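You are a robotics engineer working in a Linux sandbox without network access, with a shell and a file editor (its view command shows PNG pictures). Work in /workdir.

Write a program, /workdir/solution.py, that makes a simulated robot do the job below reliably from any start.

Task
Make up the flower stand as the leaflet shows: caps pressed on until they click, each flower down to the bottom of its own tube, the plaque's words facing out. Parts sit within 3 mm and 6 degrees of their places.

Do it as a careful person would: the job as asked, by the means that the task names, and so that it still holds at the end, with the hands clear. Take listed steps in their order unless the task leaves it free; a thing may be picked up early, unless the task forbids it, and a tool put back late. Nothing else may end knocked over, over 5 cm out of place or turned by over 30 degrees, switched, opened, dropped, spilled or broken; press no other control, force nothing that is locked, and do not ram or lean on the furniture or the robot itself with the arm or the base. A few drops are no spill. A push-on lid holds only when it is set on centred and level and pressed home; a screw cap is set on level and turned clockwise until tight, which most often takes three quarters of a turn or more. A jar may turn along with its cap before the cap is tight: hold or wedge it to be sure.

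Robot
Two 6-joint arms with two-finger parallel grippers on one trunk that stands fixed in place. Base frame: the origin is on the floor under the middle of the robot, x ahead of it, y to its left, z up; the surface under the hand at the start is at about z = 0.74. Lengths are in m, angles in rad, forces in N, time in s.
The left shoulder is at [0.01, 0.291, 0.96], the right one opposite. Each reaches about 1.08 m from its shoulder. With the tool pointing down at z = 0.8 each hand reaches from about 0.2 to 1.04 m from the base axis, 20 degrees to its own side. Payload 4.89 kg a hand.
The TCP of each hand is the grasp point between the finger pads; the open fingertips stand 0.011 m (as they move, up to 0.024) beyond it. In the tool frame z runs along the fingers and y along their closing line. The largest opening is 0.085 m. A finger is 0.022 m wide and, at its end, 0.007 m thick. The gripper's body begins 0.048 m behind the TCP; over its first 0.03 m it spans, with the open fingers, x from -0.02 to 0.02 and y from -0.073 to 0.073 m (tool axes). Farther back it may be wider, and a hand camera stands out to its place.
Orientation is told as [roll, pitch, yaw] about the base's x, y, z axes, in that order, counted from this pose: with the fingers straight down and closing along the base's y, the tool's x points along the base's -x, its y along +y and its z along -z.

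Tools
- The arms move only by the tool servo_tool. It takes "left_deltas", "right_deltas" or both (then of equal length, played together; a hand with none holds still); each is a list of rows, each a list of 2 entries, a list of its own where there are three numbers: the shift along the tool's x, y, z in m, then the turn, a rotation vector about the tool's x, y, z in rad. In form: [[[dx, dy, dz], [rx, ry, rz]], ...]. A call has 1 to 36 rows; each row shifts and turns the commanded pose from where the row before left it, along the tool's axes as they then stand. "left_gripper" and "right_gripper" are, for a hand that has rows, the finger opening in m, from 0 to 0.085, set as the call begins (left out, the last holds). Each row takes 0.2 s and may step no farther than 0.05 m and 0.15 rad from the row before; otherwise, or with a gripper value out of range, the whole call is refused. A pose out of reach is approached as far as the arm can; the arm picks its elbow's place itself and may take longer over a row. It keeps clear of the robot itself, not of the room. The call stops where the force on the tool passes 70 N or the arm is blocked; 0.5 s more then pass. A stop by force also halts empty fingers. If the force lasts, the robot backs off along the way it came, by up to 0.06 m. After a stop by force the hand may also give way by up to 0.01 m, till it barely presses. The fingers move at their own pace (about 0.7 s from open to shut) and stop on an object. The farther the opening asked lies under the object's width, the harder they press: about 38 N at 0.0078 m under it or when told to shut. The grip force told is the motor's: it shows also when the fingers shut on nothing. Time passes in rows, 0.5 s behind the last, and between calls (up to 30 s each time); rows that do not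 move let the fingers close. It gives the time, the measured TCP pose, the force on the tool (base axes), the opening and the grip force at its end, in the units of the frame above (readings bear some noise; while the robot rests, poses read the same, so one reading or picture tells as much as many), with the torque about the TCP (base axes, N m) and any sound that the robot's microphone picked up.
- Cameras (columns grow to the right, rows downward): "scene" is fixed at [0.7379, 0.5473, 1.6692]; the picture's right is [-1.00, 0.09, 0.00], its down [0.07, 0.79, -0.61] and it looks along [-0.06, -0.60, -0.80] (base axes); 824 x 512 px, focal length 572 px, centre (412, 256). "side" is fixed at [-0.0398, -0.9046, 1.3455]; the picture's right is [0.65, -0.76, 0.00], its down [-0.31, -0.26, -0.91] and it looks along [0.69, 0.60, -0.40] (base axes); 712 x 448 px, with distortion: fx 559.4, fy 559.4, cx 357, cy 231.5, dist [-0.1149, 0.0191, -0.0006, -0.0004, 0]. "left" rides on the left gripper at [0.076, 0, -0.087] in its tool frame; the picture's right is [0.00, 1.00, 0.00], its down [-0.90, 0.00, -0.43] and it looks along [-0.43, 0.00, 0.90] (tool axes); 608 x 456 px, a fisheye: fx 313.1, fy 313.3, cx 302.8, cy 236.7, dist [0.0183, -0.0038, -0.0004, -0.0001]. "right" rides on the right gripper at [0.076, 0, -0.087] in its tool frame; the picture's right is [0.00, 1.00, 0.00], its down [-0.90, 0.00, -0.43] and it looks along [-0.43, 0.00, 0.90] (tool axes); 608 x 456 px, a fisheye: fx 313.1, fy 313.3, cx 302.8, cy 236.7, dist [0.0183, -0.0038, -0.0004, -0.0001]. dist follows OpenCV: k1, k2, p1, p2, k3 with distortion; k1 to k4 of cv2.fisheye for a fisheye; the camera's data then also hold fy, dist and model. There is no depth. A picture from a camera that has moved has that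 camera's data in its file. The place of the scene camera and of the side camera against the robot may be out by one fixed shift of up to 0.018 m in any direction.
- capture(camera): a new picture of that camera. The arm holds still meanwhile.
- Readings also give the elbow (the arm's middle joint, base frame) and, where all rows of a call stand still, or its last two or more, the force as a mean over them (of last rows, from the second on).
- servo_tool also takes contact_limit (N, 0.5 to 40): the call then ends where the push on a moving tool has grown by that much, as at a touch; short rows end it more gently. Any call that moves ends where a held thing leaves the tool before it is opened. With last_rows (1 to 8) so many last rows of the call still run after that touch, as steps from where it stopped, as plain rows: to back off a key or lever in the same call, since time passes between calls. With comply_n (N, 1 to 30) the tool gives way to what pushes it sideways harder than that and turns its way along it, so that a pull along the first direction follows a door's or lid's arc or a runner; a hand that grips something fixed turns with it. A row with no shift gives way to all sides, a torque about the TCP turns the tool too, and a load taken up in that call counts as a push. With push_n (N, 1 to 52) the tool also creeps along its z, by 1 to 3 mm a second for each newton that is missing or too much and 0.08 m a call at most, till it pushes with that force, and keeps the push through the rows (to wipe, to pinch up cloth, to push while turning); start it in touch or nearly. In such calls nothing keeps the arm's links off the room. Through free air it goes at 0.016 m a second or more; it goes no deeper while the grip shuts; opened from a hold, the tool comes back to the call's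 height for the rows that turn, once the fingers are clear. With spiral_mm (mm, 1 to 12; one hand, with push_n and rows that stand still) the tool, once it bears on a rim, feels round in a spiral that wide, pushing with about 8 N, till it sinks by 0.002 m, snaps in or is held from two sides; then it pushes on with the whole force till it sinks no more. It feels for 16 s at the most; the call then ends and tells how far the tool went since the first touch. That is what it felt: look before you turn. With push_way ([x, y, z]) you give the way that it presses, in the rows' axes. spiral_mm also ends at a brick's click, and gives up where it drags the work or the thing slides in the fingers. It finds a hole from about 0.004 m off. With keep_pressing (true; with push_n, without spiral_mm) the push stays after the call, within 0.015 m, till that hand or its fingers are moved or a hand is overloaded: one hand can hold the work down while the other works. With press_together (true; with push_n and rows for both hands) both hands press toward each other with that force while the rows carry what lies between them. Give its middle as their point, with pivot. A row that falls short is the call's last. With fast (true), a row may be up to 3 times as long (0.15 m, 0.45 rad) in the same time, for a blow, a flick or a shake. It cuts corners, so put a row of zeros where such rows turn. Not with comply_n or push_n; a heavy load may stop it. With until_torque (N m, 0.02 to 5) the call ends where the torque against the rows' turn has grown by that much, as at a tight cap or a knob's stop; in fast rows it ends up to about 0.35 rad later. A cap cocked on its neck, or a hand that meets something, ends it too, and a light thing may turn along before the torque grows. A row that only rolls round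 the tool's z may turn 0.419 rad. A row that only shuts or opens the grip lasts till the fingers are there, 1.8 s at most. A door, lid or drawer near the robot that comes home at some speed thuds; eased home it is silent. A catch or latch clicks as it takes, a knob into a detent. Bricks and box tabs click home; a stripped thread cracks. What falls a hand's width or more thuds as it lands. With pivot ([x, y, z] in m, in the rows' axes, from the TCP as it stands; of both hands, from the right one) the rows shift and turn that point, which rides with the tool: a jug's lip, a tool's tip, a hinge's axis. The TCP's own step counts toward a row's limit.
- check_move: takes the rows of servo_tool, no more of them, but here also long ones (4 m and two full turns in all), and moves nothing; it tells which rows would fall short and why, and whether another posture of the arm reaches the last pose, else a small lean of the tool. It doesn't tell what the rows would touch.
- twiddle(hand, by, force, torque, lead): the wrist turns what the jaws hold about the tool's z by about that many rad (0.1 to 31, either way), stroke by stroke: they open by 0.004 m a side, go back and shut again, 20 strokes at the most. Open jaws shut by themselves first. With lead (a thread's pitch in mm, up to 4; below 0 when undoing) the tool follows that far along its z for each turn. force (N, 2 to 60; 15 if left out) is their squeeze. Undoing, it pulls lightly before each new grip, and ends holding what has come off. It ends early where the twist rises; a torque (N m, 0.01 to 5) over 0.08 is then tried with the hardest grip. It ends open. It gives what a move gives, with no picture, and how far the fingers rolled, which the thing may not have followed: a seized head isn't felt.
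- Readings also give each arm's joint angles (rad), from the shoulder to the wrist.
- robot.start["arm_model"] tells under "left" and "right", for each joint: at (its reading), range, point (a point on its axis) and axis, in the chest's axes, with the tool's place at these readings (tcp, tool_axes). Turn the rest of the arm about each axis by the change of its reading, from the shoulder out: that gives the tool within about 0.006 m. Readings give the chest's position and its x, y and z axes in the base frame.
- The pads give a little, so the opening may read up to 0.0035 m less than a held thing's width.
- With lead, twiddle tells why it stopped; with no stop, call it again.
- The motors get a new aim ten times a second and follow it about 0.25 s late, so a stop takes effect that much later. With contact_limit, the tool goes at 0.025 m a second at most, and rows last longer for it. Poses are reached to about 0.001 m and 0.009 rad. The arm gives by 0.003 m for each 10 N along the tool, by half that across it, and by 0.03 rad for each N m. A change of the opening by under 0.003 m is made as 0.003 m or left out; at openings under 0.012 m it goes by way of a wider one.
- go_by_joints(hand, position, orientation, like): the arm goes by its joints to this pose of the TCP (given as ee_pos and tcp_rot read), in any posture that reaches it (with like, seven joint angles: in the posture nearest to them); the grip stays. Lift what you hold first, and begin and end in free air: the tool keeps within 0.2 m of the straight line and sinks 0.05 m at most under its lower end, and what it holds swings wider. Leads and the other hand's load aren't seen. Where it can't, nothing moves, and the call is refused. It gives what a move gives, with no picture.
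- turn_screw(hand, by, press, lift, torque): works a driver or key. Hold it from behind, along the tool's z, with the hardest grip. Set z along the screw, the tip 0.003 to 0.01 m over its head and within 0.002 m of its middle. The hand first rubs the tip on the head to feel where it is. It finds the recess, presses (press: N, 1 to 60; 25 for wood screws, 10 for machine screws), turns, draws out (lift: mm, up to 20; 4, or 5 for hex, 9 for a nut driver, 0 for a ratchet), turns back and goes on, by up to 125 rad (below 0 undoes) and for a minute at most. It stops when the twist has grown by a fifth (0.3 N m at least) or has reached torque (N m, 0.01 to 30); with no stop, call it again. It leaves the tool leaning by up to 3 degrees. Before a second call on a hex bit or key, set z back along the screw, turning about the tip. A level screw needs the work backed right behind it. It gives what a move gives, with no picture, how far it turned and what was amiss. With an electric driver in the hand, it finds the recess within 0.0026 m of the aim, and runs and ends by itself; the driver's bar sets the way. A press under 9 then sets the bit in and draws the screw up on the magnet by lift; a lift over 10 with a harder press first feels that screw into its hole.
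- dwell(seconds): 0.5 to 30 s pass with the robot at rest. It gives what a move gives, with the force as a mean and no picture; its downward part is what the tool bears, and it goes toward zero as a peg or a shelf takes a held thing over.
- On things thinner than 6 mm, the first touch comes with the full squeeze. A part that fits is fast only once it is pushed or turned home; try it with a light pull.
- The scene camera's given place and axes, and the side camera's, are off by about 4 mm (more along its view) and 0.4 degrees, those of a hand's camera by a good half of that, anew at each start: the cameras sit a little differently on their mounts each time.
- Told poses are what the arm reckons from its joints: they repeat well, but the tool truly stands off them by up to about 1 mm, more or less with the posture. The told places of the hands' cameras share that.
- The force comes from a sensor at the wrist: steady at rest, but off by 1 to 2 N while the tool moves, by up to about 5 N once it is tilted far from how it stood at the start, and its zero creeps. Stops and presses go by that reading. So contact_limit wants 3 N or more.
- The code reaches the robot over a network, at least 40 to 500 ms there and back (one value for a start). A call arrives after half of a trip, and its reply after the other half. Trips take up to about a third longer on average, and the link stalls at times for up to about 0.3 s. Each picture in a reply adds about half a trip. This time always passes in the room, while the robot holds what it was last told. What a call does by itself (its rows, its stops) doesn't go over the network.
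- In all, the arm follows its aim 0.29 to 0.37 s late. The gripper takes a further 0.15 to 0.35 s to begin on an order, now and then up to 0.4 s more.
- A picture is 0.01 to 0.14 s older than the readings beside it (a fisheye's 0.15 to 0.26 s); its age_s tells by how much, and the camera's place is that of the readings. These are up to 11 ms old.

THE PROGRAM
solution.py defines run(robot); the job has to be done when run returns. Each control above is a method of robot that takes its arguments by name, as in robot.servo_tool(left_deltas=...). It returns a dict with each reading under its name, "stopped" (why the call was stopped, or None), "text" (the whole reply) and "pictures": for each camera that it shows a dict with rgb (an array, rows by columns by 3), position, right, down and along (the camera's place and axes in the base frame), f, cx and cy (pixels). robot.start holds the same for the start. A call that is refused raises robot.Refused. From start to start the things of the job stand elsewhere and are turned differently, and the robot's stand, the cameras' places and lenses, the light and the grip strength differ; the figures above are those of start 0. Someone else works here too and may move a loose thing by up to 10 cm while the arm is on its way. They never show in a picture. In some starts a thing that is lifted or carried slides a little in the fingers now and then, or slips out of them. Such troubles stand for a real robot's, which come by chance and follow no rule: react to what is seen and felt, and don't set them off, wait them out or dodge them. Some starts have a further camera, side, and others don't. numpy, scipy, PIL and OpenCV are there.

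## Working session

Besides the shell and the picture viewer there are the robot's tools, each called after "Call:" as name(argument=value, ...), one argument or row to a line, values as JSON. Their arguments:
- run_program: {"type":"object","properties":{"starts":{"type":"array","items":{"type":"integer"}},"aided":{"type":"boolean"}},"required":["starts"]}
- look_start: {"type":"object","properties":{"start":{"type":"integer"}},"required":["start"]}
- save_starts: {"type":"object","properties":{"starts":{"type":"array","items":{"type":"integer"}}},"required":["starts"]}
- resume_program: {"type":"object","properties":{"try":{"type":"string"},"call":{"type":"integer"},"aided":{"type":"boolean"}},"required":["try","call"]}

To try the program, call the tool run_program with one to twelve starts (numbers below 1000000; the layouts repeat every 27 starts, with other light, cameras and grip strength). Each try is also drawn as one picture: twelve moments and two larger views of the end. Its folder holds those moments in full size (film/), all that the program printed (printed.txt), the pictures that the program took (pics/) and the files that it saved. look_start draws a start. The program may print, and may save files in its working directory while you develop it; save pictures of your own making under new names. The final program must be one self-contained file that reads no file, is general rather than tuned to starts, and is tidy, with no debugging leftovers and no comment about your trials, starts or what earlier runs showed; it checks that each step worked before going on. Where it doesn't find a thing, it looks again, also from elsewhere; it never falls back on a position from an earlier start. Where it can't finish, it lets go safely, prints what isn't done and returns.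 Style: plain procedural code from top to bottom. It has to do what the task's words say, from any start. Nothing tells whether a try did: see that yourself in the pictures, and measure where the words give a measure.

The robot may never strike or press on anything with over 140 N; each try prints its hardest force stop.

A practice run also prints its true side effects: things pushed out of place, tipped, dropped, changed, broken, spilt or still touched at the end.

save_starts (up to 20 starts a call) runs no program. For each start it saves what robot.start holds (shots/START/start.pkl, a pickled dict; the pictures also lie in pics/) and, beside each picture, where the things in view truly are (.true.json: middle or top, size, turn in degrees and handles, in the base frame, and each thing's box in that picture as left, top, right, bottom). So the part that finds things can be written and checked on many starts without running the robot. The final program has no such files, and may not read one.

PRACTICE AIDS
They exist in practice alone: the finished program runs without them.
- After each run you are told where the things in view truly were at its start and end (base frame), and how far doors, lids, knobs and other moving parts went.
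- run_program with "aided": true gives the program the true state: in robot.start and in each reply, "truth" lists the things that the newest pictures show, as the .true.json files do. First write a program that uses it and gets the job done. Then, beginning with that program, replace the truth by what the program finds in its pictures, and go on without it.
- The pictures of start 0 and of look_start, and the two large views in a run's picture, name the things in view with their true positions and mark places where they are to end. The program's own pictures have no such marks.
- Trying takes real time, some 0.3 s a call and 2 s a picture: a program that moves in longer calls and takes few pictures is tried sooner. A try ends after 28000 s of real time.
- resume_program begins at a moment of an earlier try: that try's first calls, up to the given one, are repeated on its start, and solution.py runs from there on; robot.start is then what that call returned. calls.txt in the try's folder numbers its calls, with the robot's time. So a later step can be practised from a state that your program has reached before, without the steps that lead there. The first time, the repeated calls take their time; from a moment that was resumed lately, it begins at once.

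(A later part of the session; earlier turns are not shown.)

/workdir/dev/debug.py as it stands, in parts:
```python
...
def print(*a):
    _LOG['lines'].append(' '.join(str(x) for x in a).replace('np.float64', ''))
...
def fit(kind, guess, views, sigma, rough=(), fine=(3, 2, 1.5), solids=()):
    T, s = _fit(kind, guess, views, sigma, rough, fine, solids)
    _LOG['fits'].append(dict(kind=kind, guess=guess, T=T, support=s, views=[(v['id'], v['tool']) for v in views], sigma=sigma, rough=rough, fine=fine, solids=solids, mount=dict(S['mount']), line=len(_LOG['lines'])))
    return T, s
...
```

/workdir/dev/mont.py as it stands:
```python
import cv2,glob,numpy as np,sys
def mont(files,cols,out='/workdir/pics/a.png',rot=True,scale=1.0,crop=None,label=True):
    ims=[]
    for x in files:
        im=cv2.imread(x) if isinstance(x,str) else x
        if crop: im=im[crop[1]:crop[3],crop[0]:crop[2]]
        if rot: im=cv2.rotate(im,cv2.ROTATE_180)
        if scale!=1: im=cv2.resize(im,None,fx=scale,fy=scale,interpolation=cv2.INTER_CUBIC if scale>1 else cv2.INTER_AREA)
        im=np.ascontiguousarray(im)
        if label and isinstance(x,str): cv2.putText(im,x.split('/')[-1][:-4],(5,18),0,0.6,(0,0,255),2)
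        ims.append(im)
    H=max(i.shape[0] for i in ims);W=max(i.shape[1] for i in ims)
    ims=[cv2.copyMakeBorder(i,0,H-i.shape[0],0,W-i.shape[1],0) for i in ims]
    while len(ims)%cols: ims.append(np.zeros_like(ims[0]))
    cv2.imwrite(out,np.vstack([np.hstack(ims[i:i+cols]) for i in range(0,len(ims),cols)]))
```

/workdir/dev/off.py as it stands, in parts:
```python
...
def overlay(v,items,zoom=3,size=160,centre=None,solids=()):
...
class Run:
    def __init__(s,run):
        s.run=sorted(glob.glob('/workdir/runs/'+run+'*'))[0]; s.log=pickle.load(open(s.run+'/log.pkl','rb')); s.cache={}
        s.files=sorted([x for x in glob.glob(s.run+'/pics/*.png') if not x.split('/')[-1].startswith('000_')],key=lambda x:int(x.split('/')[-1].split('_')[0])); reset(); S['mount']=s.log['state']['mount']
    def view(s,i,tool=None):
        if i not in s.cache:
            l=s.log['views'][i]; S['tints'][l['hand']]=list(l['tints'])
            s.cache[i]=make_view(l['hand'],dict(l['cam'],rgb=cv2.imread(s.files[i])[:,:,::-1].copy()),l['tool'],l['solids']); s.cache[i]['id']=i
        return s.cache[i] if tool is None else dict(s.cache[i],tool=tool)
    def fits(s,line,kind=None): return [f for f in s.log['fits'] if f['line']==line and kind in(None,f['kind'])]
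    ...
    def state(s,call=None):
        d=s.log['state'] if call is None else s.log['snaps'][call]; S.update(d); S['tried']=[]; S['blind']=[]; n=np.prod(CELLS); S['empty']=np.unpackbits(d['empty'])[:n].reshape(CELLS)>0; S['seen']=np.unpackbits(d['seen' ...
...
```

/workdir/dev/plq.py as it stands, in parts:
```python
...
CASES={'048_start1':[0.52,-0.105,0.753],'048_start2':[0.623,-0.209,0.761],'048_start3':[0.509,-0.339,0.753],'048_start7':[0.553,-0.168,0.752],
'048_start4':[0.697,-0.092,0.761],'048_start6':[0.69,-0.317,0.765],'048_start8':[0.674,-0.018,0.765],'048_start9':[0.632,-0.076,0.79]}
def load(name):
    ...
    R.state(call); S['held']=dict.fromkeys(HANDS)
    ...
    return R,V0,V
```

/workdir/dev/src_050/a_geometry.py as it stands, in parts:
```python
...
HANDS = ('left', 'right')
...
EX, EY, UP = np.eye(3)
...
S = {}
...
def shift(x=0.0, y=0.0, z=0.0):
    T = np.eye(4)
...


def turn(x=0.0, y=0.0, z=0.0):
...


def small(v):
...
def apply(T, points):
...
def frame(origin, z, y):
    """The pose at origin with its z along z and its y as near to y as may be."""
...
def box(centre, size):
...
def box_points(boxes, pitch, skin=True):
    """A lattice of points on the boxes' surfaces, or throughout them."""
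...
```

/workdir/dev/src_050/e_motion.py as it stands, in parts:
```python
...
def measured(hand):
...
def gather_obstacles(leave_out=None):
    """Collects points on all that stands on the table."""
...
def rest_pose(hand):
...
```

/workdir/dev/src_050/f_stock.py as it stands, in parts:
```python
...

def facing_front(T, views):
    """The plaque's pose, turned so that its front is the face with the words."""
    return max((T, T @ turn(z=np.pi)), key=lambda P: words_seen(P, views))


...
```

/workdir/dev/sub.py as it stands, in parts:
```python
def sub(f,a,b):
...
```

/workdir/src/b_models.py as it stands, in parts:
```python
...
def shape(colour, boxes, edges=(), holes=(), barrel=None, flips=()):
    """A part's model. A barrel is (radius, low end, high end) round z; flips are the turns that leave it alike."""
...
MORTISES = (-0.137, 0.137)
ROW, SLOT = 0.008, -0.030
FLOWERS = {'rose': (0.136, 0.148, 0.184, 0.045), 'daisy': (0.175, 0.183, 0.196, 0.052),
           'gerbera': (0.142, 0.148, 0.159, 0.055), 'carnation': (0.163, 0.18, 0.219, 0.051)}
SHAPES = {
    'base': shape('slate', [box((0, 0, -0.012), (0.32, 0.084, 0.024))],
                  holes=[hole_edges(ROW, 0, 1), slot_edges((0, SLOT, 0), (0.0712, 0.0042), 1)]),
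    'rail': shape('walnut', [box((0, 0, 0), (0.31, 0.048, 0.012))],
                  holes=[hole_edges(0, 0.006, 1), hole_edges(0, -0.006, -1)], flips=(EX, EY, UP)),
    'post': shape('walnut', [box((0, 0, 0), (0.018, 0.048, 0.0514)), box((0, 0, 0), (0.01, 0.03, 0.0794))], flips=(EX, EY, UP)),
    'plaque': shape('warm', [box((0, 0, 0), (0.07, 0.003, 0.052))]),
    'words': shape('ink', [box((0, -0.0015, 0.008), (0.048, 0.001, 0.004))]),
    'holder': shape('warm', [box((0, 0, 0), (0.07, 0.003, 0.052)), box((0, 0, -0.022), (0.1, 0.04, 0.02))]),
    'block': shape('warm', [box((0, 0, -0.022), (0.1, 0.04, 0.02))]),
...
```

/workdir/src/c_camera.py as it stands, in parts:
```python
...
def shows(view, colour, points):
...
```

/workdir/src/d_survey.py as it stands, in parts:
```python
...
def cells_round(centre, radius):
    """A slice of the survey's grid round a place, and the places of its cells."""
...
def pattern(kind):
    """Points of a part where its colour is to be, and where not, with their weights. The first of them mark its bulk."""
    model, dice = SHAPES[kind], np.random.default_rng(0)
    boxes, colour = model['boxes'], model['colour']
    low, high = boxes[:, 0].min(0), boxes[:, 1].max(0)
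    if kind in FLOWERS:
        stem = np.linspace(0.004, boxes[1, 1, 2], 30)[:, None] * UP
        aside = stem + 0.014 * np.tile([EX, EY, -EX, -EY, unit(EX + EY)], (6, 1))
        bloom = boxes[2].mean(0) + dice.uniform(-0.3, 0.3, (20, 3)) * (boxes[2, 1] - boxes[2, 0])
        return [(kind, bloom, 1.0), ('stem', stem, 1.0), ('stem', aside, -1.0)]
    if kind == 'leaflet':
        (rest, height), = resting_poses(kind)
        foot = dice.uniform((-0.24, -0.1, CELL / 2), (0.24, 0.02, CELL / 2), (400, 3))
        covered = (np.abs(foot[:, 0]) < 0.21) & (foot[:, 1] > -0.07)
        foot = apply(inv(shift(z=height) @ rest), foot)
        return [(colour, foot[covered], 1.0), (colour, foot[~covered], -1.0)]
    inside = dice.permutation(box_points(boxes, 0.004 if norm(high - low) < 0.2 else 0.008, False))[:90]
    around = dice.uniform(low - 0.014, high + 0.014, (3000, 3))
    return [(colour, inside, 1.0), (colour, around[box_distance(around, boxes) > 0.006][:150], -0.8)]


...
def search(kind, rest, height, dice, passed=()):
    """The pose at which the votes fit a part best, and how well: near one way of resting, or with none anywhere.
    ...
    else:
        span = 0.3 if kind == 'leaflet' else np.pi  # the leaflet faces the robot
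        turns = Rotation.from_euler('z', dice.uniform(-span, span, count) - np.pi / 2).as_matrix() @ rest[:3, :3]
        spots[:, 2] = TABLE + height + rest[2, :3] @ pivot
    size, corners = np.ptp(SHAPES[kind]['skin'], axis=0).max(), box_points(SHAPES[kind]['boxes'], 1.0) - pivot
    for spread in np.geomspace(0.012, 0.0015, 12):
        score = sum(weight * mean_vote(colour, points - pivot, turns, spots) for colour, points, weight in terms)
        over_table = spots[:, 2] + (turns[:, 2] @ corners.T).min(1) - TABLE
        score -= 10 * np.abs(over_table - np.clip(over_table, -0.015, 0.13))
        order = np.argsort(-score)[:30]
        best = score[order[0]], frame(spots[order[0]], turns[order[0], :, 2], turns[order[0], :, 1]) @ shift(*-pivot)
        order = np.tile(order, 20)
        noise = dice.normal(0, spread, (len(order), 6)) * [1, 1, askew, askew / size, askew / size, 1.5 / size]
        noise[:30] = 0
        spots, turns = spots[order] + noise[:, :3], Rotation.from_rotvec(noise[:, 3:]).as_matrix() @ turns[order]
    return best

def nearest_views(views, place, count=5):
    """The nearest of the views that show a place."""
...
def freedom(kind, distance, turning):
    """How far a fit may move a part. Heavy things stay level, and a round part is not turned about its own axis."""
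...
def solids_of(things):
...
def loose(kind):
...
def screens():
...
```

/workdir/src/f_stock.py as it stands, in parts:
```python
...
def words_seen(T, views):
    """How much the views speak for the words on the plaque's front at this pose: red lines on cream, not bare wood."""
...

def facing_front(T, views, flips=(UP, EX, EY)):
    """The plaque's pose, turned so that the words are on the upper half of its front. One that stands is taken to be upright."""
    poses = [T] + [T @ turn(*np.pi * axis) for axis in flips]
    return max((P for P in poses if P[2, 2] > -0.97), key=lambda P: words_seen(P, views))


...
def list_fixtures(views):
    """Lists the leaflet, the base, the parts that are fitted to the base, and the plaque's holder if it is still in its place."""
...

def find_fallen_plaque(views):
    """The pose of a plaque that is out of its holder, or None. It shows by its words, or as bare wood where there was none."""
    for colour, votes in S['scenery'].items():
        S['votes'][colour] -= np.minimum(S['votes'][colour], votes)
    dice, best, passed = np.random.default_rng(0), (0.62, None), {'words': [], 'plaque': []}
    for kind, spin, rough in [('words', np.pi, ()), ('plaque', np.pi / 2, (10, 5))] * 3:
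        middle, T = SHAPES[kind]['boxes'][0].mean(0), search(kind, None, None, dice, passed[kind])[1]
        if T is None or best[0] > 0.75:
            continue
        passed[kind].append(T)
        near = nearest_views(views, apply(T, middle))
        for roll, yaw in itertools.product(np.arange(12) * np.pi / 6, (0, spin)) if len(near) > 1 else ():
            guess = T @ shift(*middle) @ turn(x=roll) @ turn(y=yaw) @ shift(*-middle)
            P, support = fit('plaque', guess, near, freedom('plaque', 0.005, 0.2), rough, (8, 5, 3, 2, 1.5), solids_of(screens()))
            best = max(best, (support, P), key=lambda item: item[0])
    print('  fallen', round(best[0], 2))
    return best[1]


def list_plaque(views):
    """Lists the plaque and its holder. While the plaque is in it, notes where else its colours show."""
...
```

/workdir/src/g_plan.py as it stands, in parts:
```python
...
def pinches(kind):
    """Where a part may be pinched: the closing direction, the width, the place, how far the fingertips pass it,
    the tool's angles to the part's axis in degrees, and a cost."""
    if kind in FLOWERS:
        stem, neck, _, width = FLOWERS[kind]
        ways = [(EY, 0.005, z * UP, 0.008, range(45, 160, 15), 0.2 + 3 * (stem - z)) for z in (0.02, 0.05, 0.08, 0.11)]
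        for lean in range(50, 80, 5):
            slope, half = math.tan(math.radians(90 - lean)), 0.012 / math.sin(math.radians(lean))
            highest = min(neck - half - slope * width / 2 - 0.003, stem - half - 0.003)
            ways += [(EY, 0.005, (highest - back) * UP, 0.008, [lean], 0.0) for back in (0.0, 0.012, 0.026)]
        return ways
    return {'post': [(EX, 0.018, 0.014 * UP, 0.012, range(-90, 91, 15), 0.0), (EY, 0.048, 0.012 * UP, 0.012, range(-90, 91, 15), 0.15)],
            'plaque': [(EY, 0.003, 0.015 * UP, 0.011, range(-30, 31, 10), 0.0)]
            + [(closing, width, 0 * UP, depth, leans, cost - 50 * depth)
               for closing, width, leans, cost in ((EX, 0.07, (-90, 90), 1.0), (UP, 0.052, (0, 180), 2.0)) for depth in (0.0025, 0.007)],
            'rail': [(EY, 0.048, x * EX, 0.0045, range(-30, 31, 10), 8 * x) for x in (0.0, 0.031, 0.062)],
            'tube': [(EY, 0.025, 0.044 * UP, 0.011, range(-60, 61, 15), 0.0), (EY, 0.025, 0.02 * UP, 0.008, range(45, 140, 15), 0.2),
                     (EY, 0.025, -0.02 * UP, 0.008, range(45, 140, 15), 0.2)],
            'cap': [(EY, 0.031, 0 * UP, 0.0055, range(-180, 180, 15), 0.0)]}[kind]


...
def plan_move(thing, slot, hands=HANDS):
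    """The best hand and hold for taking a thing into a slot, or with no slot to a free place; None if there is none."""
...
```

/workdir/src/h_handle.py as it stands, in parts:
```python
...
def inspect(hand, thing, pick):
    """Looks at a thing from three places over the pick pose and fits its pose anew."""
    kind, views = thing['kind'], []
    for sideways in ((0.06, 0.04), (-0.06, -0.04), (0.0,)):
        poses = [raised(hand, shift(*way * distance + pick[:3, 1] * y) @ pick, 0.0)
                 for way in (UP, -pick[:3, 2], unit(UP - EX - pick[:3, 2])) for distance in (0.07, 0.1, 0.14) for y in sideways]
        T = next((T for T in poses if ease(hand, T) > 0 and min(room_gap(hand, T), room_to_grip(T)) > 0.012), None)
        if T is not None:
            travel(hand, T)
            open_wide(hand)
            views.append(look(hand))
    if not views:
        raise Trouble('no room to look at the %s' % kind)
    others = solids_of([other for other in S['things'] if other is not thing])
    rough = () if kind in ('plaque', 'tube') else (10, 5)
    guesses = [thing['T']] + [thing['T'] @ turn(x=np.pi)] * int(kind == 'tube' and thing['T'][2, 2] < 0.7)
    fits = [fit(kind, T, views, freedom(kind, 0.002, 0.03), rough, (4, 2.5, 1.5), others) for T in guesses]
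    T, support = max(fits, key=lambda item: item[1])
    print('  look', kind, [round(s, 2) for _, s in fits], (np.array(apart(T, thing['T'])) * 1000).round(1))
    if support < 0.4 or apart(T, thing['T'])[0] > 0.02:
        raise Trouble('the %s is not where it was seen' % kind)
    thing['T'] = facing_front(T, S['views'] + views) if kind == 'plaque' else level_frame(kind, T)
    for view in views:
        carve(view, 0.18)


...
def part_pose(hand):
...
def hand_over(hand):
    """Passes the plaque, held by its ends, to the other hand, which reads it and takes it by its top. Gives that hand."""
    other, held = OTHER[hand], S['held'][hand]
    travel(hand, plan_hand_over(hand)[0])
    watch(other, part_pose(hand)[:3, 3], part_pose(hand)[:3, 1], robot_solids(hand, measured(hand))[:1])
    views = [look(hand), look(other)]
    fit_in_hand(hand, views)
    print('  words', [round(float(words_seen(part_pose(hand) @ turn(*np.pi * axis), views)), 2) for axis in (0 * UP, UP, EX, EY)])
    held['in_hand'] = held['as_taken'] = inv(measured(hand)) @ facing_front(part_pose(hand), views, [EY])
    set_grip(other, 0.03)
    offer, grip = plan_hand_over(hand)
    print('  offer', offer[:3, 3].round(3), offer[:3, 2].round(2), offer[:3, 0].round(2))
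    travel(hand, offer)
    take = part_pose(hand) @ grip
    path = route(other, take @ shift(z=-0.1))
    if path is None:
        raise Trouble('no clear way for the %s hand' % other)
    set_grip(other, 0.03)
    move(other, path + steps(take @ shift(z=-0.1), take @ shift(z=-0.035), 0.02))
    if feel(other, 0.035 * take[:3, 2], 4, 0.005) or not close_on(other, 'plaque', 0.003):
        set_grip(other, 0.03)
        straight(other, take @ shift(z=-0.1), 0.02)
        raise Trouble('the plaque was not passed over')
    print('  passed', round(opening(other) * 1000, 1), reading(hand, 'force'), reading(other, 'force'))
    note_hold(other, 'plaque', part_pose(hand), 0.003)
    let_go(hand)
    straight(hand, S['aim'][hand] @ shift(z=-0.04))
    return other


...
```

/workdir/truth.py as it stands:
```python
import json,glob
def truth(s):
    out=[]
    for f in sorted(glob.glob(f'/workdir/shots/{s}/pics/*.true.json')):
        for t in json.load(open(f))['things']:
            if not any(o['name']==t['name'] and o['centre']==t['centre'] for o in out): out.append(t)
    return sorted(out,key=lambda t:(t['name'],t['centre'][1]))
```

```bash
cd /workdir && cat > /tmp/p7.py <<'E'
exec(open('/workdir/dev/off.py').read())
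ims=[]
for name,c,a,b in (('052_start3',[0.581,-0.342,0.753],41,41),('052_start4',[0.729,0.016,0.79],43,43),('052_start6',None,0,0)):
    R=Run(name); L=R.log['lines']
    if c is None:
        print('\n'.join('%d %s'%(i,' '.join(l.split())[:110]) for i,l in enumerate(L) if 38<i<110 and not l.startswith(('  base','  block','  short')))); continue
    V=[R.view(i) for i,v in enumerate(R.log['views']) if a<=v['line']<=b]; R.state(); c=np.array(c)
    for v in nearest_views(V,c,4): ims.append(overlay(v,[],3,130,c))
mont(ims,4)
E
python /tmp/p7.py
```

```text
39 grip 2.7 39.0
40 put 0 0
41 DROPPED plaque 141 [ 0.647 -0.193 0.93 ]
42 TROUBLE forced drop
45 in holder 0.22
46 fallen 0.62
47 missing ['plaque']
51 in holder 0.26
52 fallen 0.62
53 missing ['plaque']
54 FILL 2 plaque call 223 t 494
55 TROUBLE no loose plaque was found
59 in holder 0.17
60 fallen 0.62
61 missing ['plaque']
66 in holder 0.24
67 fallen 0.62
68 missing ['plaque']
69 FILL 2 plaque call 301 t 692
70 TROUBLE no loose plaque was found
73 in holder 0.2
74 fallen 0.95
75 missing []
76 FILL 2 plaque call 321 t 749
77 look plaque [(0.94)] [0.8 7.1]
78 plan right 0.05 [ 0.643 -0.172 0.818] 0 0.027 [0. 0. 1.]
79 there 66 0.93
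80 grip 2.7 38.7
81 put 0 0
83 measure 0.94 [0.2 0.1 0.9] [2.3 8.9 1.9]
85 measure 0.93 [-0.4 -0.6 0.2] [ -0.3 -13.2 -0.1]
86 lower True 1.0 [0.2, 0.4, 1.4] 2.7
88 seated [(0.75), (0.73), (0.72)] [ 0.4 -0.4 0.3] 0.1
89 FILL 3 rail call 362 t 847
91 look rail [(0.97)] [0.8 1.5]
92 plan right 0.05 [ 0.552 -0.115 0.763] 0 0.072 [0. 0. 1.]
93 there 162 0.98
94 grip 47.9 43.6
95 put 0 0
96 DROPPED rail 386 [ 0.552 -0.114 0.833]
97 TROUBLE forced drop
100 missing []
101 FILL 3 rail call 412 t 922
102 look rail [(0.97)] [0.7 9.7]
103 plan right 0.06 [ 0.554 -0.113 0.763] 0 0.072 [0. 0. 1.]
104 there 164 0.98
105 grip 47.9 43.4
106 put 0 0
107 TROUBLE stopped in row 4 (right hand): the held thing left the tool
```

View /workdir/pics/a.png

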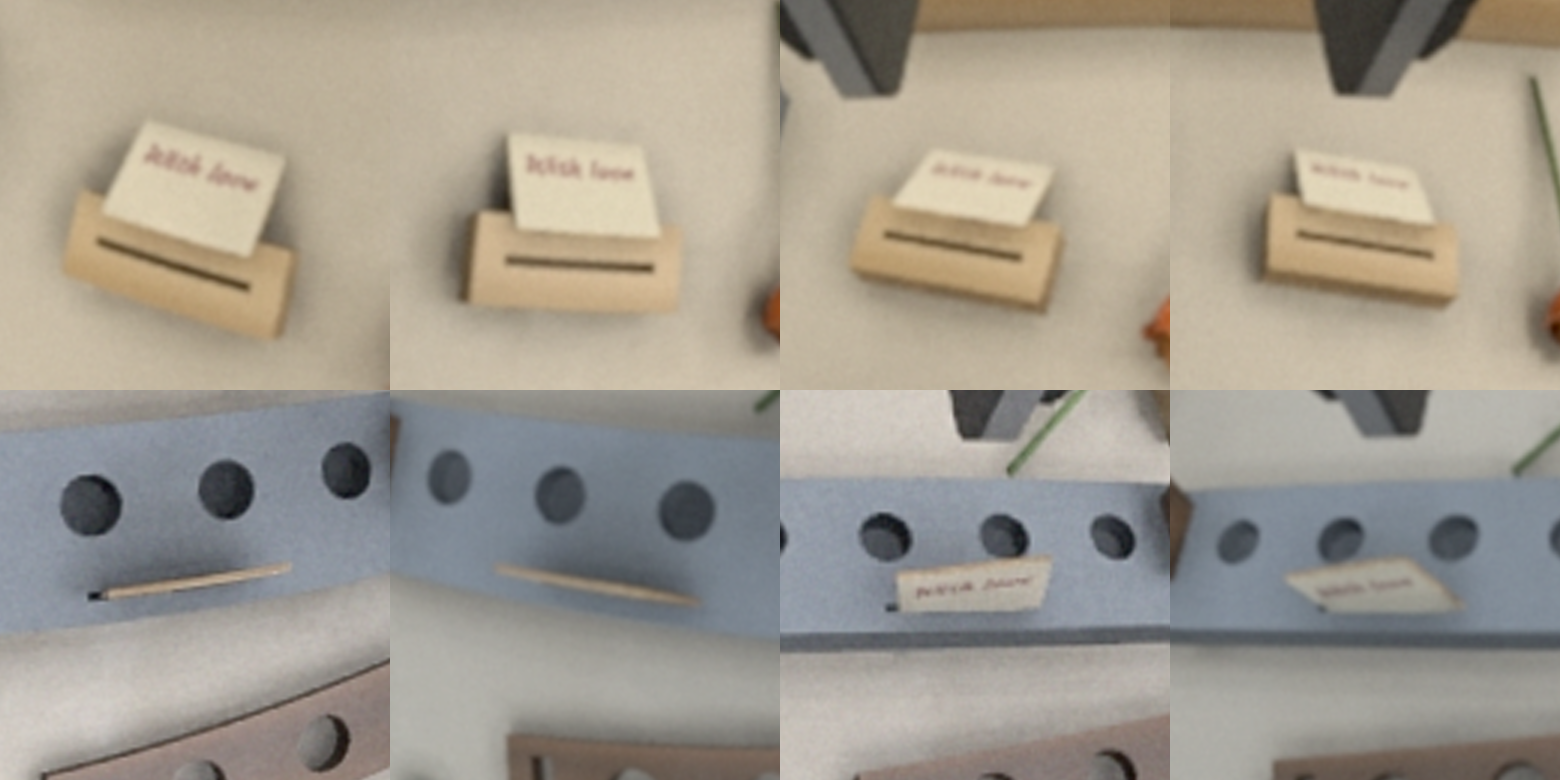

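```bash
cd /workdir && cat > dev/plq2.py <<'E'
exec(open('/workdir/dev/off.py').read())
class Rob:
    Refused=Exception
    def check_move(s,**k): return dict(text='')
def load2(name,a,b):
    R=Run(name); call=max(c for c,d in R.log['snaps'].items() if not any(t['kind']=='plaque' and t['slot'] is not None for t in d['things']) and any(t['kind']=='block' for t in d['things']) and sum(t['slot'] is not None for t in d['things'])==2)
    R.state(call); S['held']=dict.fromkeys(HANDS); S['scenery']=R.log['scenery']; S['reading']=R.log['moves'][0]['r']; S['robot']=Rob(); S['aim']={h:rest_pose(h) for h in HANDS}
    return R,[R.view(i) for i,v in enumerate(R.log['views']) if a<=v['line']<=b]
NEW={'052_start3':([0.581,-0.342,0.753],41,41),'052_start4':([0.729,0.016,0.778],43,43),'052_start6':([0.643,-0.172,0.79],43,43)}
E
cat > /tmp/p8.py <<'E'
exec(open('/workdir/dev/plq2.py').read())
for name,(c,a,b) in NEW.items():
    R,V=load2(name,a,b); c=np.array(c); print(name,len(V))
    list_fixtures(V)
    cut,cells=cells_round(c,0.04)
    print('  before',[(k,int(S['votes'][k][cut].max()),int(S['scenery'][k][cut].max())) for k in('ink','warm')])
    for colour, votes in S['scenery'].items(): S['votes'][colour] -= np.minimum(S['votes'][colour], votes)
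    print('  after',[(k,int(S['votes'][k][cut].max()),int(S['votes'][k].max())) for k in('ink','warm')])
    dice=np.random.default_rng(0)
    for kind in ('words','plaque'):
        passed=[]
        for _ in range(4):
            t=time.time(); score,T=search(kind,None,None,dice,passed)
            if T is None: break
            passed.append(T); mid=SHAPES[kind]['boxes'][0].mean(0); near=nearest_views(V,apply(T,mid))
            if not near: continue
            G=[T@shift(*mid)@turn(x=r)@turn(y=s)@shift(*-mid) for r in np.arange(12)*np.pi/6 for s in ((0,np.pi) if kind=='words' else (0,np.pi/2))]
            F=sorted([fit('plaque',g,near,freedom('plaque',0.005,0.2),(10,5) if kind=='plaque' else (),(8,5,3,2,1.5),solids_of(screens())) for g in G],key=lambda f:-f[1])
            P=F[0][0]
            print('   ',kind,round(float(score),2),((apply(T,mid)-c)*1000).round(),T[:3,0].round(2),len(near),[round(float(f[1]),2) for f in F[:4]],((P[:3,3]-c)*1000).round(1),'n',P[:3,1].round(2),'x',P[:3,0].round(2))
E
python /tmp/p8.py
```

```text
052_start3 12
  base found 0.97
  block 0.67
  before [('ink', 80, 33), ('warm', 80, 88)]
  after [('ink', 80, 80), ('warm', 80, 80)]
    words 0.46 [15. 10. -5.] [-0.23 -0.14  0.96] 5 [0.45, 0.42, 0.41, 0.41] [ 16.2  -1.7 -20.1] n [-0.95  0.22 -0.21] x [ 0.21  0.01 -0.98]
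    plaque 0.22 [-32.   4.  27.] [-0.21 -0.86  0.46] 5 [0.45, 0.45, 0.45, 0.45] [-34.9   2.9  15.9] n [-0.72  0.42  0.55] x [-0.13 -0.86  0.49]
052_start4 12
  base found 0.97
  block 0.89
  before [('ink', 38, 25), ('warm', 88, 15)]
  after [('ink', 38, 38), ('warm', 88, 88)]
    plaque 0.17 [ 60. 326.  16.] [-0.05  0.86 -0.51] 5 [0.48, 0.48, 0.46, 0.46] [ 58.1 321.5   7.3] n [-0.05  0.67  0.74] x [ 0.06  0.74 -0.67]
    plaque 0.16 [  20. -283.    2.] [ 0.15 -0.7  -0.7 ] 5 [0.44, 0.44, 0.42, 0.41] [  18.1 -277.3   -1.2] n [-0.68 -0.16 -0.72] x [ 0.24 -0.97 -0.01]
    plaque 0.14 [ 1.  9. 15.] [ 0.05 -0.99 -0.16] 5 [0.85, 0.85, 0.84, 0.84] [ 0.5 -2.5  4.5] n [1.   0.   0.02] x [-0.   -0.97  0.26]
    plaque 0.11 [-119.  -12.   17.] [ 0.08  0.42 -0.9 ] 5 [0.5, 0.49, 0.48, 0.48] [-120.1   -6.4   11. ] n [0.98 0.16 0.07] x [ 0.01  0.4  -0.92]
052_start6 12
  base found 0.95
  block 0.92
  before [('ink', 33, 14), ('warm', 56, 17)]
  after [('ink', 25, 33), ('warm', 56, 83)]
    plaque 0.14 [  48. -216.   -2.] [ 0.36 -0.91  0.22] 5 [0.53, 0.53, 0.49, 0.49] [  46.4 -214.9   -7.3] n [-0.94 -0.33 -0.06] x [ 0.33 -0.94  0.01]
    plaque 0.12 [ 3.  2. 12.] [ 0.13 -0.56 -0.82] 5 [0.57, 0.53, 0.51, 0.49] [ 0.9  2.3 17.5] n [-0.98 -0.03 -0.18] x [-0.04 -0.92  0.4 ]
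    plaque 0.06 [  29. -115.   20.] [ 0.02 -0.32 -0.95] 5 [0.51, 0.51, 0.4, 0.4] [  22.4 -117.6   18.7] n [-0.03 -0.91  0.42] x [ 1.   -0.01  0.04]
```

```bash
cd /workdir && cat > /tmp/e5.py <<'E'
exec(open('/workdir/dev/sub.py').read())
sub('b_models.py', """    'words': shape('ink', [box((0, -0.0015, 0.008), (0.048, 0.001, 0.004))]),
""", """    'words': shape('ink', [box((0, 0, 0), (0.07, 0.003, 0.052))]),
""")
sub('d_survey.py', """    inside = dice.permutation(box_points(boxes, 0.004 if""", """    if kind == 'words':
        line = np.linspace(-0.024, 0.024, 16)[:, None] * EX + WORDS
        return [(colour, line, 1.0), (colour, line + 0.012 * np.tile([EY, UP, -EY, -UP], (4, 1)), -0.8)]
    inside = dice.permutation(box_points(boxes, 0.004 if""")
sub('b_models.py', "ROW, SLOT = 0.008, -0.030\n", "ROW, SLOT = 0.008, -0.030\nWORDS = np.array([0.0, -0.0015, 0.008])\n")
sub('d_survey.py', "np.clip(over_table, -0.015, 0.13))", "np.clip(over_table, -0.004 if kind in ('plaque', 'words') else -0.015, 0.13))")
s=open('/workdir/src/f_stock.py').read()
a=s.index("    dice, best, passed = np.random.default_rng(0), (0.62, None)"); b=s.index("    print('  fallen'")
s=s[:a]+'''    dice, best, passed = np.random.default_rng(0), (0.62, None), {'words': [], 'plaque': []}
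    for kind, middle, spin, rough in [('words', WORDS, np.pi, ()), ('plaque', 0 * UP, np.pi / 2, (10, 5))] * 5:
        T = search(kind, None, None, dice, passed[kind])[1] if best[0] < 0.75 else None
        if T is None:
            continue
        passed[kind].append(T)
        near = nearest_views(views, apply(T, middle))
        for across, roll, yaw in itertools.product((np.cross(UP, T[:3, 0]), T[:3, 1]), np.arange(6) * np.pi / 6, (0, spin)) if len(near) > 1 else ():
            guess = frame(apply(T, middle), UP, across) @ turn(x=-roll) @ turn(y=yaw) @ shift(*-middle)
            P, support = fit('plaque', guess, near, freedom('plaque', 0.008, 0.2), rough, (8, 5, 3, 2, 1.5), solids_of(screens()))
            best = max(best, (support, P), key=lambda item: item[0])
'''+s[b:]
s=s.replace("P[2, 2] > -0.97","P[2, 2] > -0.8")
open('/workdir/src/f_stock.py','w').write(s)
sub('h_handle.py', "    held['in_hand'] = held['as_taken'] = inv(measured(hand)) @ facing_front(part_pose(hand), views, [EY])\n",
"    held['in_hand'] = held['as_taken'] = max((held['in_hand'], held['in_hand'] @ turn(y=np.pi)), key=lambda P: words_seen(measured(hand) @ P, views))\n")
sub('f_stock.py', "def facing_front(T, views, flips=(UP, EX, EY)):", "def facing_front(T, views):")
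sub('f_stock.py', "poses = [T] + [T @ turn(*np.pi * axis) for axis in flips]", "poses = [T @ turn(*np.pi * axis) for axis in (0 * UP, UP, EX, EY)]")
E
python /tmp/e5.py; cat > /tmp/p9.py <<'E'
exec(open('/workdir/dev/plq2.py').read())
exec(open('/workdir/dev/plq.py').read().split('\n',1)[1])
import sys
def show(name,V,c):
    t=time.time(); list_fixtures(V); list_plaque(V)
    if not loose('plaque'): print(name,'NOT FOUND'); return
    th=loose('plaque')[0]; P=th['T']; dt=time.time()-t; gather_obstacles(); p=plan_move(th,2) or plan_move(th,None)
    print(name,P[:3,3].round(3),'n',P[:3,1].round(2),'z',P[:3,2].round(2),round(dt,1),p and (p['width'],round(p['cost'],2)))
if sys.argv[1]=='a':
  for name in CASES:
    R,V0,V=load(name); S['reading']=R.log['moves'][0]['r']; S['scenery']=R.log['scenery']; S['robot']=Rob(); S['aim']={h:rest_pose(h) for h in HANDS}; show(name,V,None)
else:
  for name in sorted(glob.glob('/workdir/runs/052_*')):
    name=name.split('/')[-1]; L=pickle.load(open('/workdir/runs/'+name+'/log.pkl','rb'))['lines']
    k=[i for i,l in enumerate(L) if 'fallen' in l]
    if not k: print(name,'none'); continue
    a=max(i for i,l in enumerate(L[:k[0]]) if 'base found' in l)
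    R,V=load2(name+'/',a-2,a); show(name,V[-12:],None)
E
sed -i "s|sorted(glob.glob('/workdir/runs/'+run+'\*'))\[0\]|(glob.glob('/workdir/runs/'+run) or sorted(glob.glob('/workdir/runs/'+run+'*')))[0]|" dev/off.py
(python /tmp/p9.py a 2>&1 | grep -v "base found\|block\|in holder" > /tmp/a.txt &  python /tmp/p9.py b 2>&1 | grep -v "base found\|block\|in holder" > /tmp/b.txt; wait); cat /tmp/a.txt /tmp/b.txt | paste - -
```

```text
  fallen 0.81	048_start1 [ 0.52 -0.1   0.76] n [ 0.01 -0.02  1.  ] z [-0.43  0.9   0.02] 4.1 None
  fallen 0.83	048_start2 [ 0.62 -0.21  0.76] n [-0.03 -0.02 -1.  ] z [ 0.07 -1.    0.02] 3.3 (0.052, np.float64(2.07))
  fallen 0.81	048_start3 [ 0.51 -0.34  0.75] n [-0.45  0.06  0.89] z [ 0.88 -0.16  0.46] 6.8 None
  fallen 0.87	048_start7 [ 0.55 -0.17  0.75] n [-0.35  0.03  0.94] z [-0.9   0.27 -0.35] 4.3 (0.07, np.float64(1.1))
  fallen 0.91	048_start4 [ 0.7  -0.09  0.76] n [-0.18 -0.01  0.98] z [0.93 0.33 0.18] 5.3 (0.07, np.float64(1.33))
  fallen 0.84	048_start6 [ 0.69 -0.32  0.76] n [-0.03  0.07 -1.  ] z [0.88 0.47 0.  ] 3.3 (0.07, np.float64(1.21))
  fallen 0.87	048_start8 [ 0.67 -0.02  0.77] n [-0.01 -0.   -1.  ] z [ 0.89 -0.45 -0.01] 3.4 (0.07, np.float64(1.2))
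  fallen 0.9	048_start9 [ 0.63 -0.08  0.79] n [ 0.99 -0.11 -0.  ] z [0. 0. 1.] 5.7 (0.003, np.float64(0.04))
  fallen 0.98	052_start1 [ 0.53 -0.31  0.74] n [-0.02  0.01  1.  ] z [0.99 0.12 0.02] 4.1 (0.07, np.float64(0.88))
052_start10 none	  fallen 0.98
052_start12 [ 0.62 -0.35  0.74] n [-0.02  0.01  1.  ] z [0.99 0.13 0.02] 3.8 (0.07, np.float64(1.0))	  fallen 0.82
052_start13 [ 0.67 -0.05  0.79] n [-0.66  0.75 -0.  ] z [-0.01 -0.    1.  ] 4.2 (0.003, np.float64(0.03))	  fallen 0.73
052_start16 [0.52 0.04 0.76] n [-0.02 -0.58  0.81] z [0.24 0.79 0.57] 11.5 (0.052, np.float64(2.67))	052_start2 none
  fallen 0.68	052_start3 [ 0.58 -0.34  0.76] n [-0.15  0.02 -0.99] z [ 0.97 -0.17 -0.15] 6.4 None
  fallen 0.85	052_start4 [0.73 0.01 0.78] n [1.   0.   0.02] z [-0.02  0.26  0.97] 6.2 (0.003, np.float64(0.09))
  fallen 0.62	052_start6 NOT FOUND
  fallen 0.9	052_start7 [ 0.59 -0.02  0.79] n [1.   0.04 0.01] z [-0.01 -0.01  1.  ] 9.6 (0.003, np.float64(0.11))
  fallen 0.91	052_start8 [ 0.65 -0.31  0.75] n [-0.45 -0.09  0.89] z [-0.87 -0.14 -0.46] 5.0 (0.07, np.float64(1.12))
  fallen 0.73	052_start9 [ 0.62 -0.06  0.77] n [ 1.   -0.05  0.04] z [-0.04 -0.01  1.  ] 7.3 (0.003, np.float64(0.05))
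```

```bash
cd /workdir && cat > /tmp/p10.py <<'E'
exec(open('/workdir/dev/plq2.py').read())
ims=[]
for name,a,T0 in (('052_start3',41,None),('052_start16',None,None),('052_start6',43,frame((0.643,-0.172,0.79),UP,EX))):
    L=pickle.load(open('/workdir/runs/'+name+'/log.pkl','rb'))['lines']
    k=[i for i,l in enumerate(L) if 'fallen' in l]; a=max(i for i,l in enumerate(L[:k[0]]) if 'base found' in l)
    R,V=load2(name+'/',a-2,a); V=V[-12:]
    list_fixtures(V); list_plaque(V); P=loose('plaque')[0]['T'] if loose('plaque') else T0
    if name=='052_start6':
        P=[f for f in R.log['fits'] if f['kind']=='plaque' and f['support']>0.9 and f['line']>70][0]['T']; print(P)
    near=nearest_views(V,P[:3,3])
    if name=='052_start3':
        for a in np.arange(-0.6,0.61,0.15):
            Q,s=fit('plaque',P@turn(x=a),near,freedom('plaque',0.008,0.2),(),(5,3,2,1.5)); print(round(a,2),round(s,2),Q[:3,3].round(3)*1000,Q[:3,1])
    else: print(fit('plaque',P,near,freedom('plaque',0.008,0.2),(),(5,3,2,1.5))[1])
    ims+=[overlay(v,[('plaque',P)],3,110) for v in (near*2)[:5]]
mont(ims,5)
E
python /tmp/p10.py
```

```text
  base found 0.97
  block 0.67
  in holder 0.39
  fallen 0.68
-0.6 0.46 [ 580. -340.  753.] [-0.7   0.14 -0.7 ]
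-0.45 0.63 [ 574. -340.  761.] [-0.55  0.15 -0.82]
-0.3 0.74 [ 571. -339.  759.] [-0.38  0.08 -0.92]
-0.15 0.69 [ 577. -340.  755.] [-0.16  0.01 -0.99]
0.0 0.67 [ 577. -340.  755.] [-0.16  0.01 -0.99]
0.15 0.58 [ 578. -341.  748.] [ 0.02  0.01 -1.  ]
0.3 0.56 [ 578. -341.  748.] [ 0.03  0.01 -1.  ]
0.45 0.57 [ 578. -340.  749.] [-0.    0.03 -1.  ]
0.6 0.58 [ 578. -341.  748.] [ 0.02 -0.03 -1.  ]
  base found 0.93
  block 0.93
  in holder 0.37
  fallen 0.73
0.7278688524590164
  base found 0.95
  block 0.92
  in holder 0.21
  fallen 0.62
[[-0.02 -1.    0.01  0.64]
 [ 1.   -0.02  0.   -0.17]
 [ 0.    0.01  1.    0.79]
 [ 0.    0.    0.    1.  ]]
0.9379084967320261
```

View /workdir/pics/a.png

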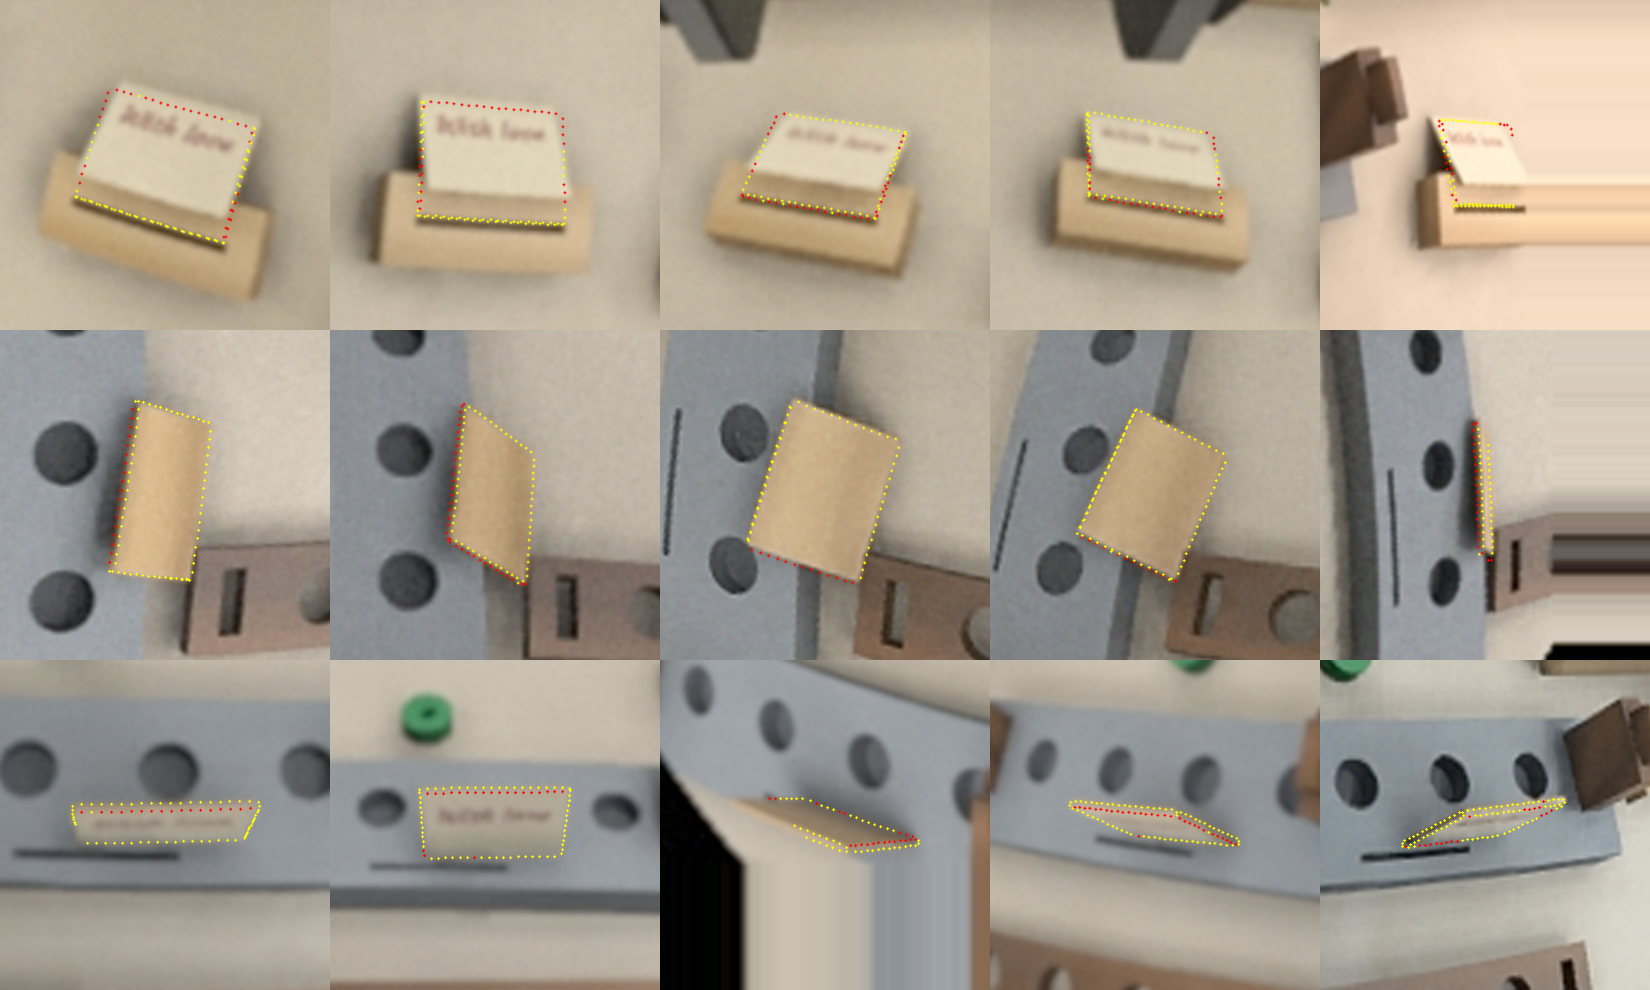

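```bash
cd /workdir && cat > /tmp/e6.py <<'E'
exec(open('/workdir/dev/sub.py').read())
s=open('/workdir/src/f_stock.py').read()
a=s.index("def find_fallen_plaque"); b=s.index("    print('  fallen'")
s=s[:a]+'''def fit_fallen(guesses, views, rough=()):
    """Fits the plaque from each of the guesses, and then from poses scattered round the best fit."""
    dice, sigma, solids = np.random.default_rng(0), freedom('plaque', 0.005, 0.2), solids_of(screens())
    best = max((fit('plaque', T, views, sigma, rough, (8, 5, 3, 2, 1.5), solids) for T in guesses), key=lambda item: item[1])
    for _ in range(40):
        other = fit('plaque', best[0] @ small(dice.normal(0, sigma)), views, sigma, (), (5, 3, 2, 1.5), solids)
        best = max(best, other, key=lambda item: item[1])
    return best


def find_fallen_plaque(views):
    """The pose of a plaque that is out of its holder, or None. It shows by its words, or as bare wood where there was none."""
    for colour, votes in S['scenery'].items():
        S['votes'][colour] -= np.minimum(S['votes'][colour], votes)
    dice, best, passed = np.random.default_rng(0), (None, 0.66), {'words': [], 'plaque': []}
    for kind, middle, spin, rough in [('words', WORDS, np.pi, ()), ('plaque', 0 * UP, np.pi / 2, (10, 5))] * 4:
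        T = search(kind, None, None, dice, passed[kind])[1] if best[1] < 0.78 else None
        passed[kind] += [] if T is None else [T]
        near = [] if T is None else nearest_views(views, apply(T, middle))
        if len(near) > 2:
            guesses = [frame(apply(T, middle), UP, across) @ turn(x=-roll) @ turn(y=yaw) @ shift(*-middle)
                       for across in (np.cross(UP, T[:3, 0]), T[:3, 1]) for roll in np.arange(6) * np.pi / 6 for yaw in (0, spin)]
            best = max(best, fit_fallen(guesses, near, rough), key=lambda item: item[1])
            print('  seed', kind, round(best[1], 2))
'''+s[b:]
s=s.replace("""    print('  fallen', round(best[0], 2))
    return best[1]""","""    print('  fallen', round(best[1], 2))
    return best[0]""")
open('/workdir/src/f_stock.py','w').write(s)
sub('h_handle.py', """    T, support = max(fits, key=lambda item: item[1])
    print('  look',""", """    if kind == 'plaque' and thing['T'][2, 2] < 0.95:
        fits.append(fit_fallen(guesses, views))
    T, support = max(fits, key=lambda item: item[1])
    print('  look',""")
sub('g_plan.py', """            + [(closing, width, 0 * UP, depth, leans, cost - 50 * depth)
               for closing, width, leans, cost in ((EX, 0.07, (-90, 90), 1.0), (UP, 0.052, (0, 180), 2.0)) for depth in (0.0025, 0.007)],
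""", """            + [(EX, 0.07, z * UP, depth, (-90, 90), 1 + 20 * abs(z) - 50 * depth) for z in (-0.012, 0, 0.012) for depth in (0.0025, 0.007)]
            + [(UP, 0.052, x * EX, depth, (0, 180), 2 + 20 * abs(x) - 50 * depth) for x in (-0.018, 0, 0.018) for depth in (0.0025, 0.007)],
""")
E
python /tmp/e6.py; sed -i 's/t=time.time(); list_fixtures(V); list_plaque(V)/t=time.time(); take_stock(V)/; s/print(name,P\[:3,3\].round(3)/print(name,(P[:3,3]*1000).round()/' /tmp/p9.py
(python /tmp/p9.py a 2>&1 | grep -v "base found\|block\|in holder" > /tmp/a.txt &  python /tmp/p9.py b 2>&1 | grep -v "base found\|block\|in holder" > /tmp/b.txt; wait); cat /tmp/a.txt /tmp/b.txt | tr '\n' ' ' | sed 's/  */ /g; s/) /)\n/g; s/None /None\n/g; s/none /none\n/g; s/FOUND /FOUND\n/g'
```

```text
 seed plaque 0.85 fallen 0.85 missing [] 048_start1 [ 519. -105. 754.] n [-0.01 0.04 1. ] z [-0.43 0.9 -0.04] 17.7 (0.07, np.float64(1.29))
seed words 0.84 fallen 0.84 missing [] 048_start2 [ 622. -209. 762.] n [-0.03 -0.01 -1. ] z [ 0.07 -1. 0.01] 12.3 (0.052, np.float64(2.07))
seed words 0.66 seed plaque 0.85 fallen 0.85 missing [] 048_start3 [ 509. -339. 753.] n [-0.45 0.07 0.89] z [ 0.88 -0.15 0.46] 18.0 (0.07, np.float64(1.71))
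seed plaque 0.88 fallen 0.88 missing [] 048_start7 [ 552. -168. 752.] n [-0.37 0.04 0.93] z [-0.89 0.27 -0.36] 16.5 (0.07, np.float64(1.11))
seed words 0.66 seed plaque 0.93 fallen 0.93 missing [] 048_start4 [697. -92. 761.] n [-0.23 -0.02 0.97] z [0.92 0.34 0.22] 16.4 (0.07, np.float64(1.21))
seed words 0.85 fallen 0.85 missing [] 048_start6 [ 689. -317. 764.] n [-0.03 0.07 -1. ] z [0.88 0.47 0.01] 14.2 (0.07, np.float64(1.21))
seed words 0.91 fallen 0.91 missing [] 048_start8 [673. -19. 765.] n [-0.01 0.01 -1. ] z [ 0.89 -0.45 -0.01] 12.1 (0.07, np.float64(1.13))
seed plaque 0.66 seed plaque 0.9 fallen 0.9 missing [] 048_start9 [632. -76. 790.] n [ 0.99 -0.11 -0. ] z [0. 0. 1.] 19.3 (0.003, np.float64(0.04))
seed plaque 0.99 fallen 0.99 missing [] 052_start1 [ 529. -310. 741.] n [-0.02 0.01 1. ] z [0.99 0.12 0.02] 12.3 (0.07, np.float64(0.88))
052_start10 none
seed plaque 0.98 fallen 0.98 missing [] 052_start12 [ 620. -353. 741.] n [-0.02 0.01 1. ] z [0.99 0.13 0.02] 12.3 (0.07, np.float64(0.97))
seed plaque 0.84 fallen 0.84 missing [] 052_start13 [673. -48. 789.] n [-0.66 0.75 -0. ] z [-0.01 -0. 1. ] 13.7 (0.003, np.float64(0.03))
seed plaque 0.87 fallen 0.87 missing [] 052_start16 [518. 40. 762.] n [-0.03 -0.63 0.78] z [0.24 0.75 0.61] 12.2 (0.07, np.float64(1.52))
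052_start2 none
seed words 0.71 seed plaque 0.71 seed words 0.71 fallen 0.71 missing [] 052_start3 [ 571. -341. 754.] n [-0.24 0.11 -0.96] z [ 0.96 -0.14 -0.25] 19.4 None
seed plaque 0.66 seed plaque 0.85 fallen 0.85 missing [] 052_start4 [730. 13. 782.] n [1. 0. 0.02] z [-0.02 0.26 0.97] 16.8 (0.003, np.float64(0.09))
seed plaque 0.66 seed plaque 0.89 fallen 0.89 missing [] 052_start6 [ 644. -172. 790.] n [ 1. 0.02 -0.01] z [ 0.01 -0. 1. ] 14.7 (0.003, np.float64(0.05))
seed plaque 0.66 seed plaque 0.66 seed plaque 0.66 seed plaque 0.91 fallen 0.91 missing [] 052_start7 [588. -17. 790.] n [1. 0.04 0.01] z [-0.01 -0.01 1. ] 22.8 (0.003, np.float64(0.11))
seed words 0.66 seed plaque 0.92 fallen 0.92 missing [] 052_start8 [ 645. -308. 753.] n [-0.47 -0.08 0.88] z [0.87 0.14 0.47] 17.1 (0.07, np.float64(1.13))
seed plaque 0.66 seed plaque 0.74 seed plaque 0.74 fallen 0.74 missing [] 052_start9 [625. -64. 772.] n [ 1. -0.06 0.02] z [-0.03 -0.01 1. ] 19.4 (0.003, np.float64(0.04))
```

```bash
cd /workdir && cat > /tmp/p11.py <<'E'
exec(open('/workdir/dev/plq2.py').read())
R,V=load2('052_start3/',39,41); V=V[-12:]; list_fixtures(V)
c=np.array([0.581,-0.342,0.753]); near=nearest_views(V,c); ims=[]
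line=np.linspace(-0.024, 0.024, 16)[:, None] * EX + WORDS
for tilt in (0.35,0.45,0.55):
    P=shift(*c)@turn(z=np.radians(-100))@turn(x=-np.pi/2-tilt)
    for fine in ((1.5,),(3,2,1.5),(5,3,2,1.5)):
        Q,s=fit('plaque',P,near,freedom('plaque',0.005,0.2),(),fine); print(tilt,fine,round(s,2),(Q[:3,3]*1000).round(1),Q[:3,1],np.mean([shows(v,'ink',apply(Q,line)).mean() for v in near]).round(2))
P=shift(*c)@turn(z=np.radians(-100))@turn(x=-np.pi/2-0.45)
Q,s=fit('plaque',P,near,freedom('plaque',0.005,0.2),(),(2,1.5))
mont([overlay(v,[('plaque',T)],3,110) for T in (P,Q) for v in near],5)
E
python /tmp/p11.py
```

```text
  base found 0.97
  block 0.67
0.35 (1.5,) 0.69 [ 581.2 -341.4  753.3] [-0.34  0.05 -0.94] 0.25
0.35 (3, 2, 1.5) 0.63 [ 584.2 -341.9  752.9] [-0.48  0.08 -0.87] 0.45
0.35 (5, 3, 2, 1.5) 0.64 [ 584.2 -341.9  752.9] [-0.48  0.08 -0.87] 0.45
0.45 (1.5,) 0.49 [ 582.  -341.5  753.7] [-0.39  0.08 -0.92] 0.38
0.45 (3, 2, 1.5) 0.63 [ 584.2 -341.9  752.9] [-0.48  0.08 -0.87] 0.45
0.45 (5, 3, 2, 1.5) 0.64 [ 584.2 -341.9  752.9] [-0.48  0.08 -0.87] 0.45
0.55 (1.5,) 0.28 [ 583.9 -341.9  752.6] [-0.49  0.09 -0.87] 0.41
0.55 (3, 2, 1.5) 0.64 [ 584.2 -341.9  752.9] [-0.48  0.08 -0.87] 0.45
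0.55 (5, 3, 2, 1.5) 0.64 [ 584.2 -341.9  752.9] [-0.48  0.08 -0.87] 0.45
```

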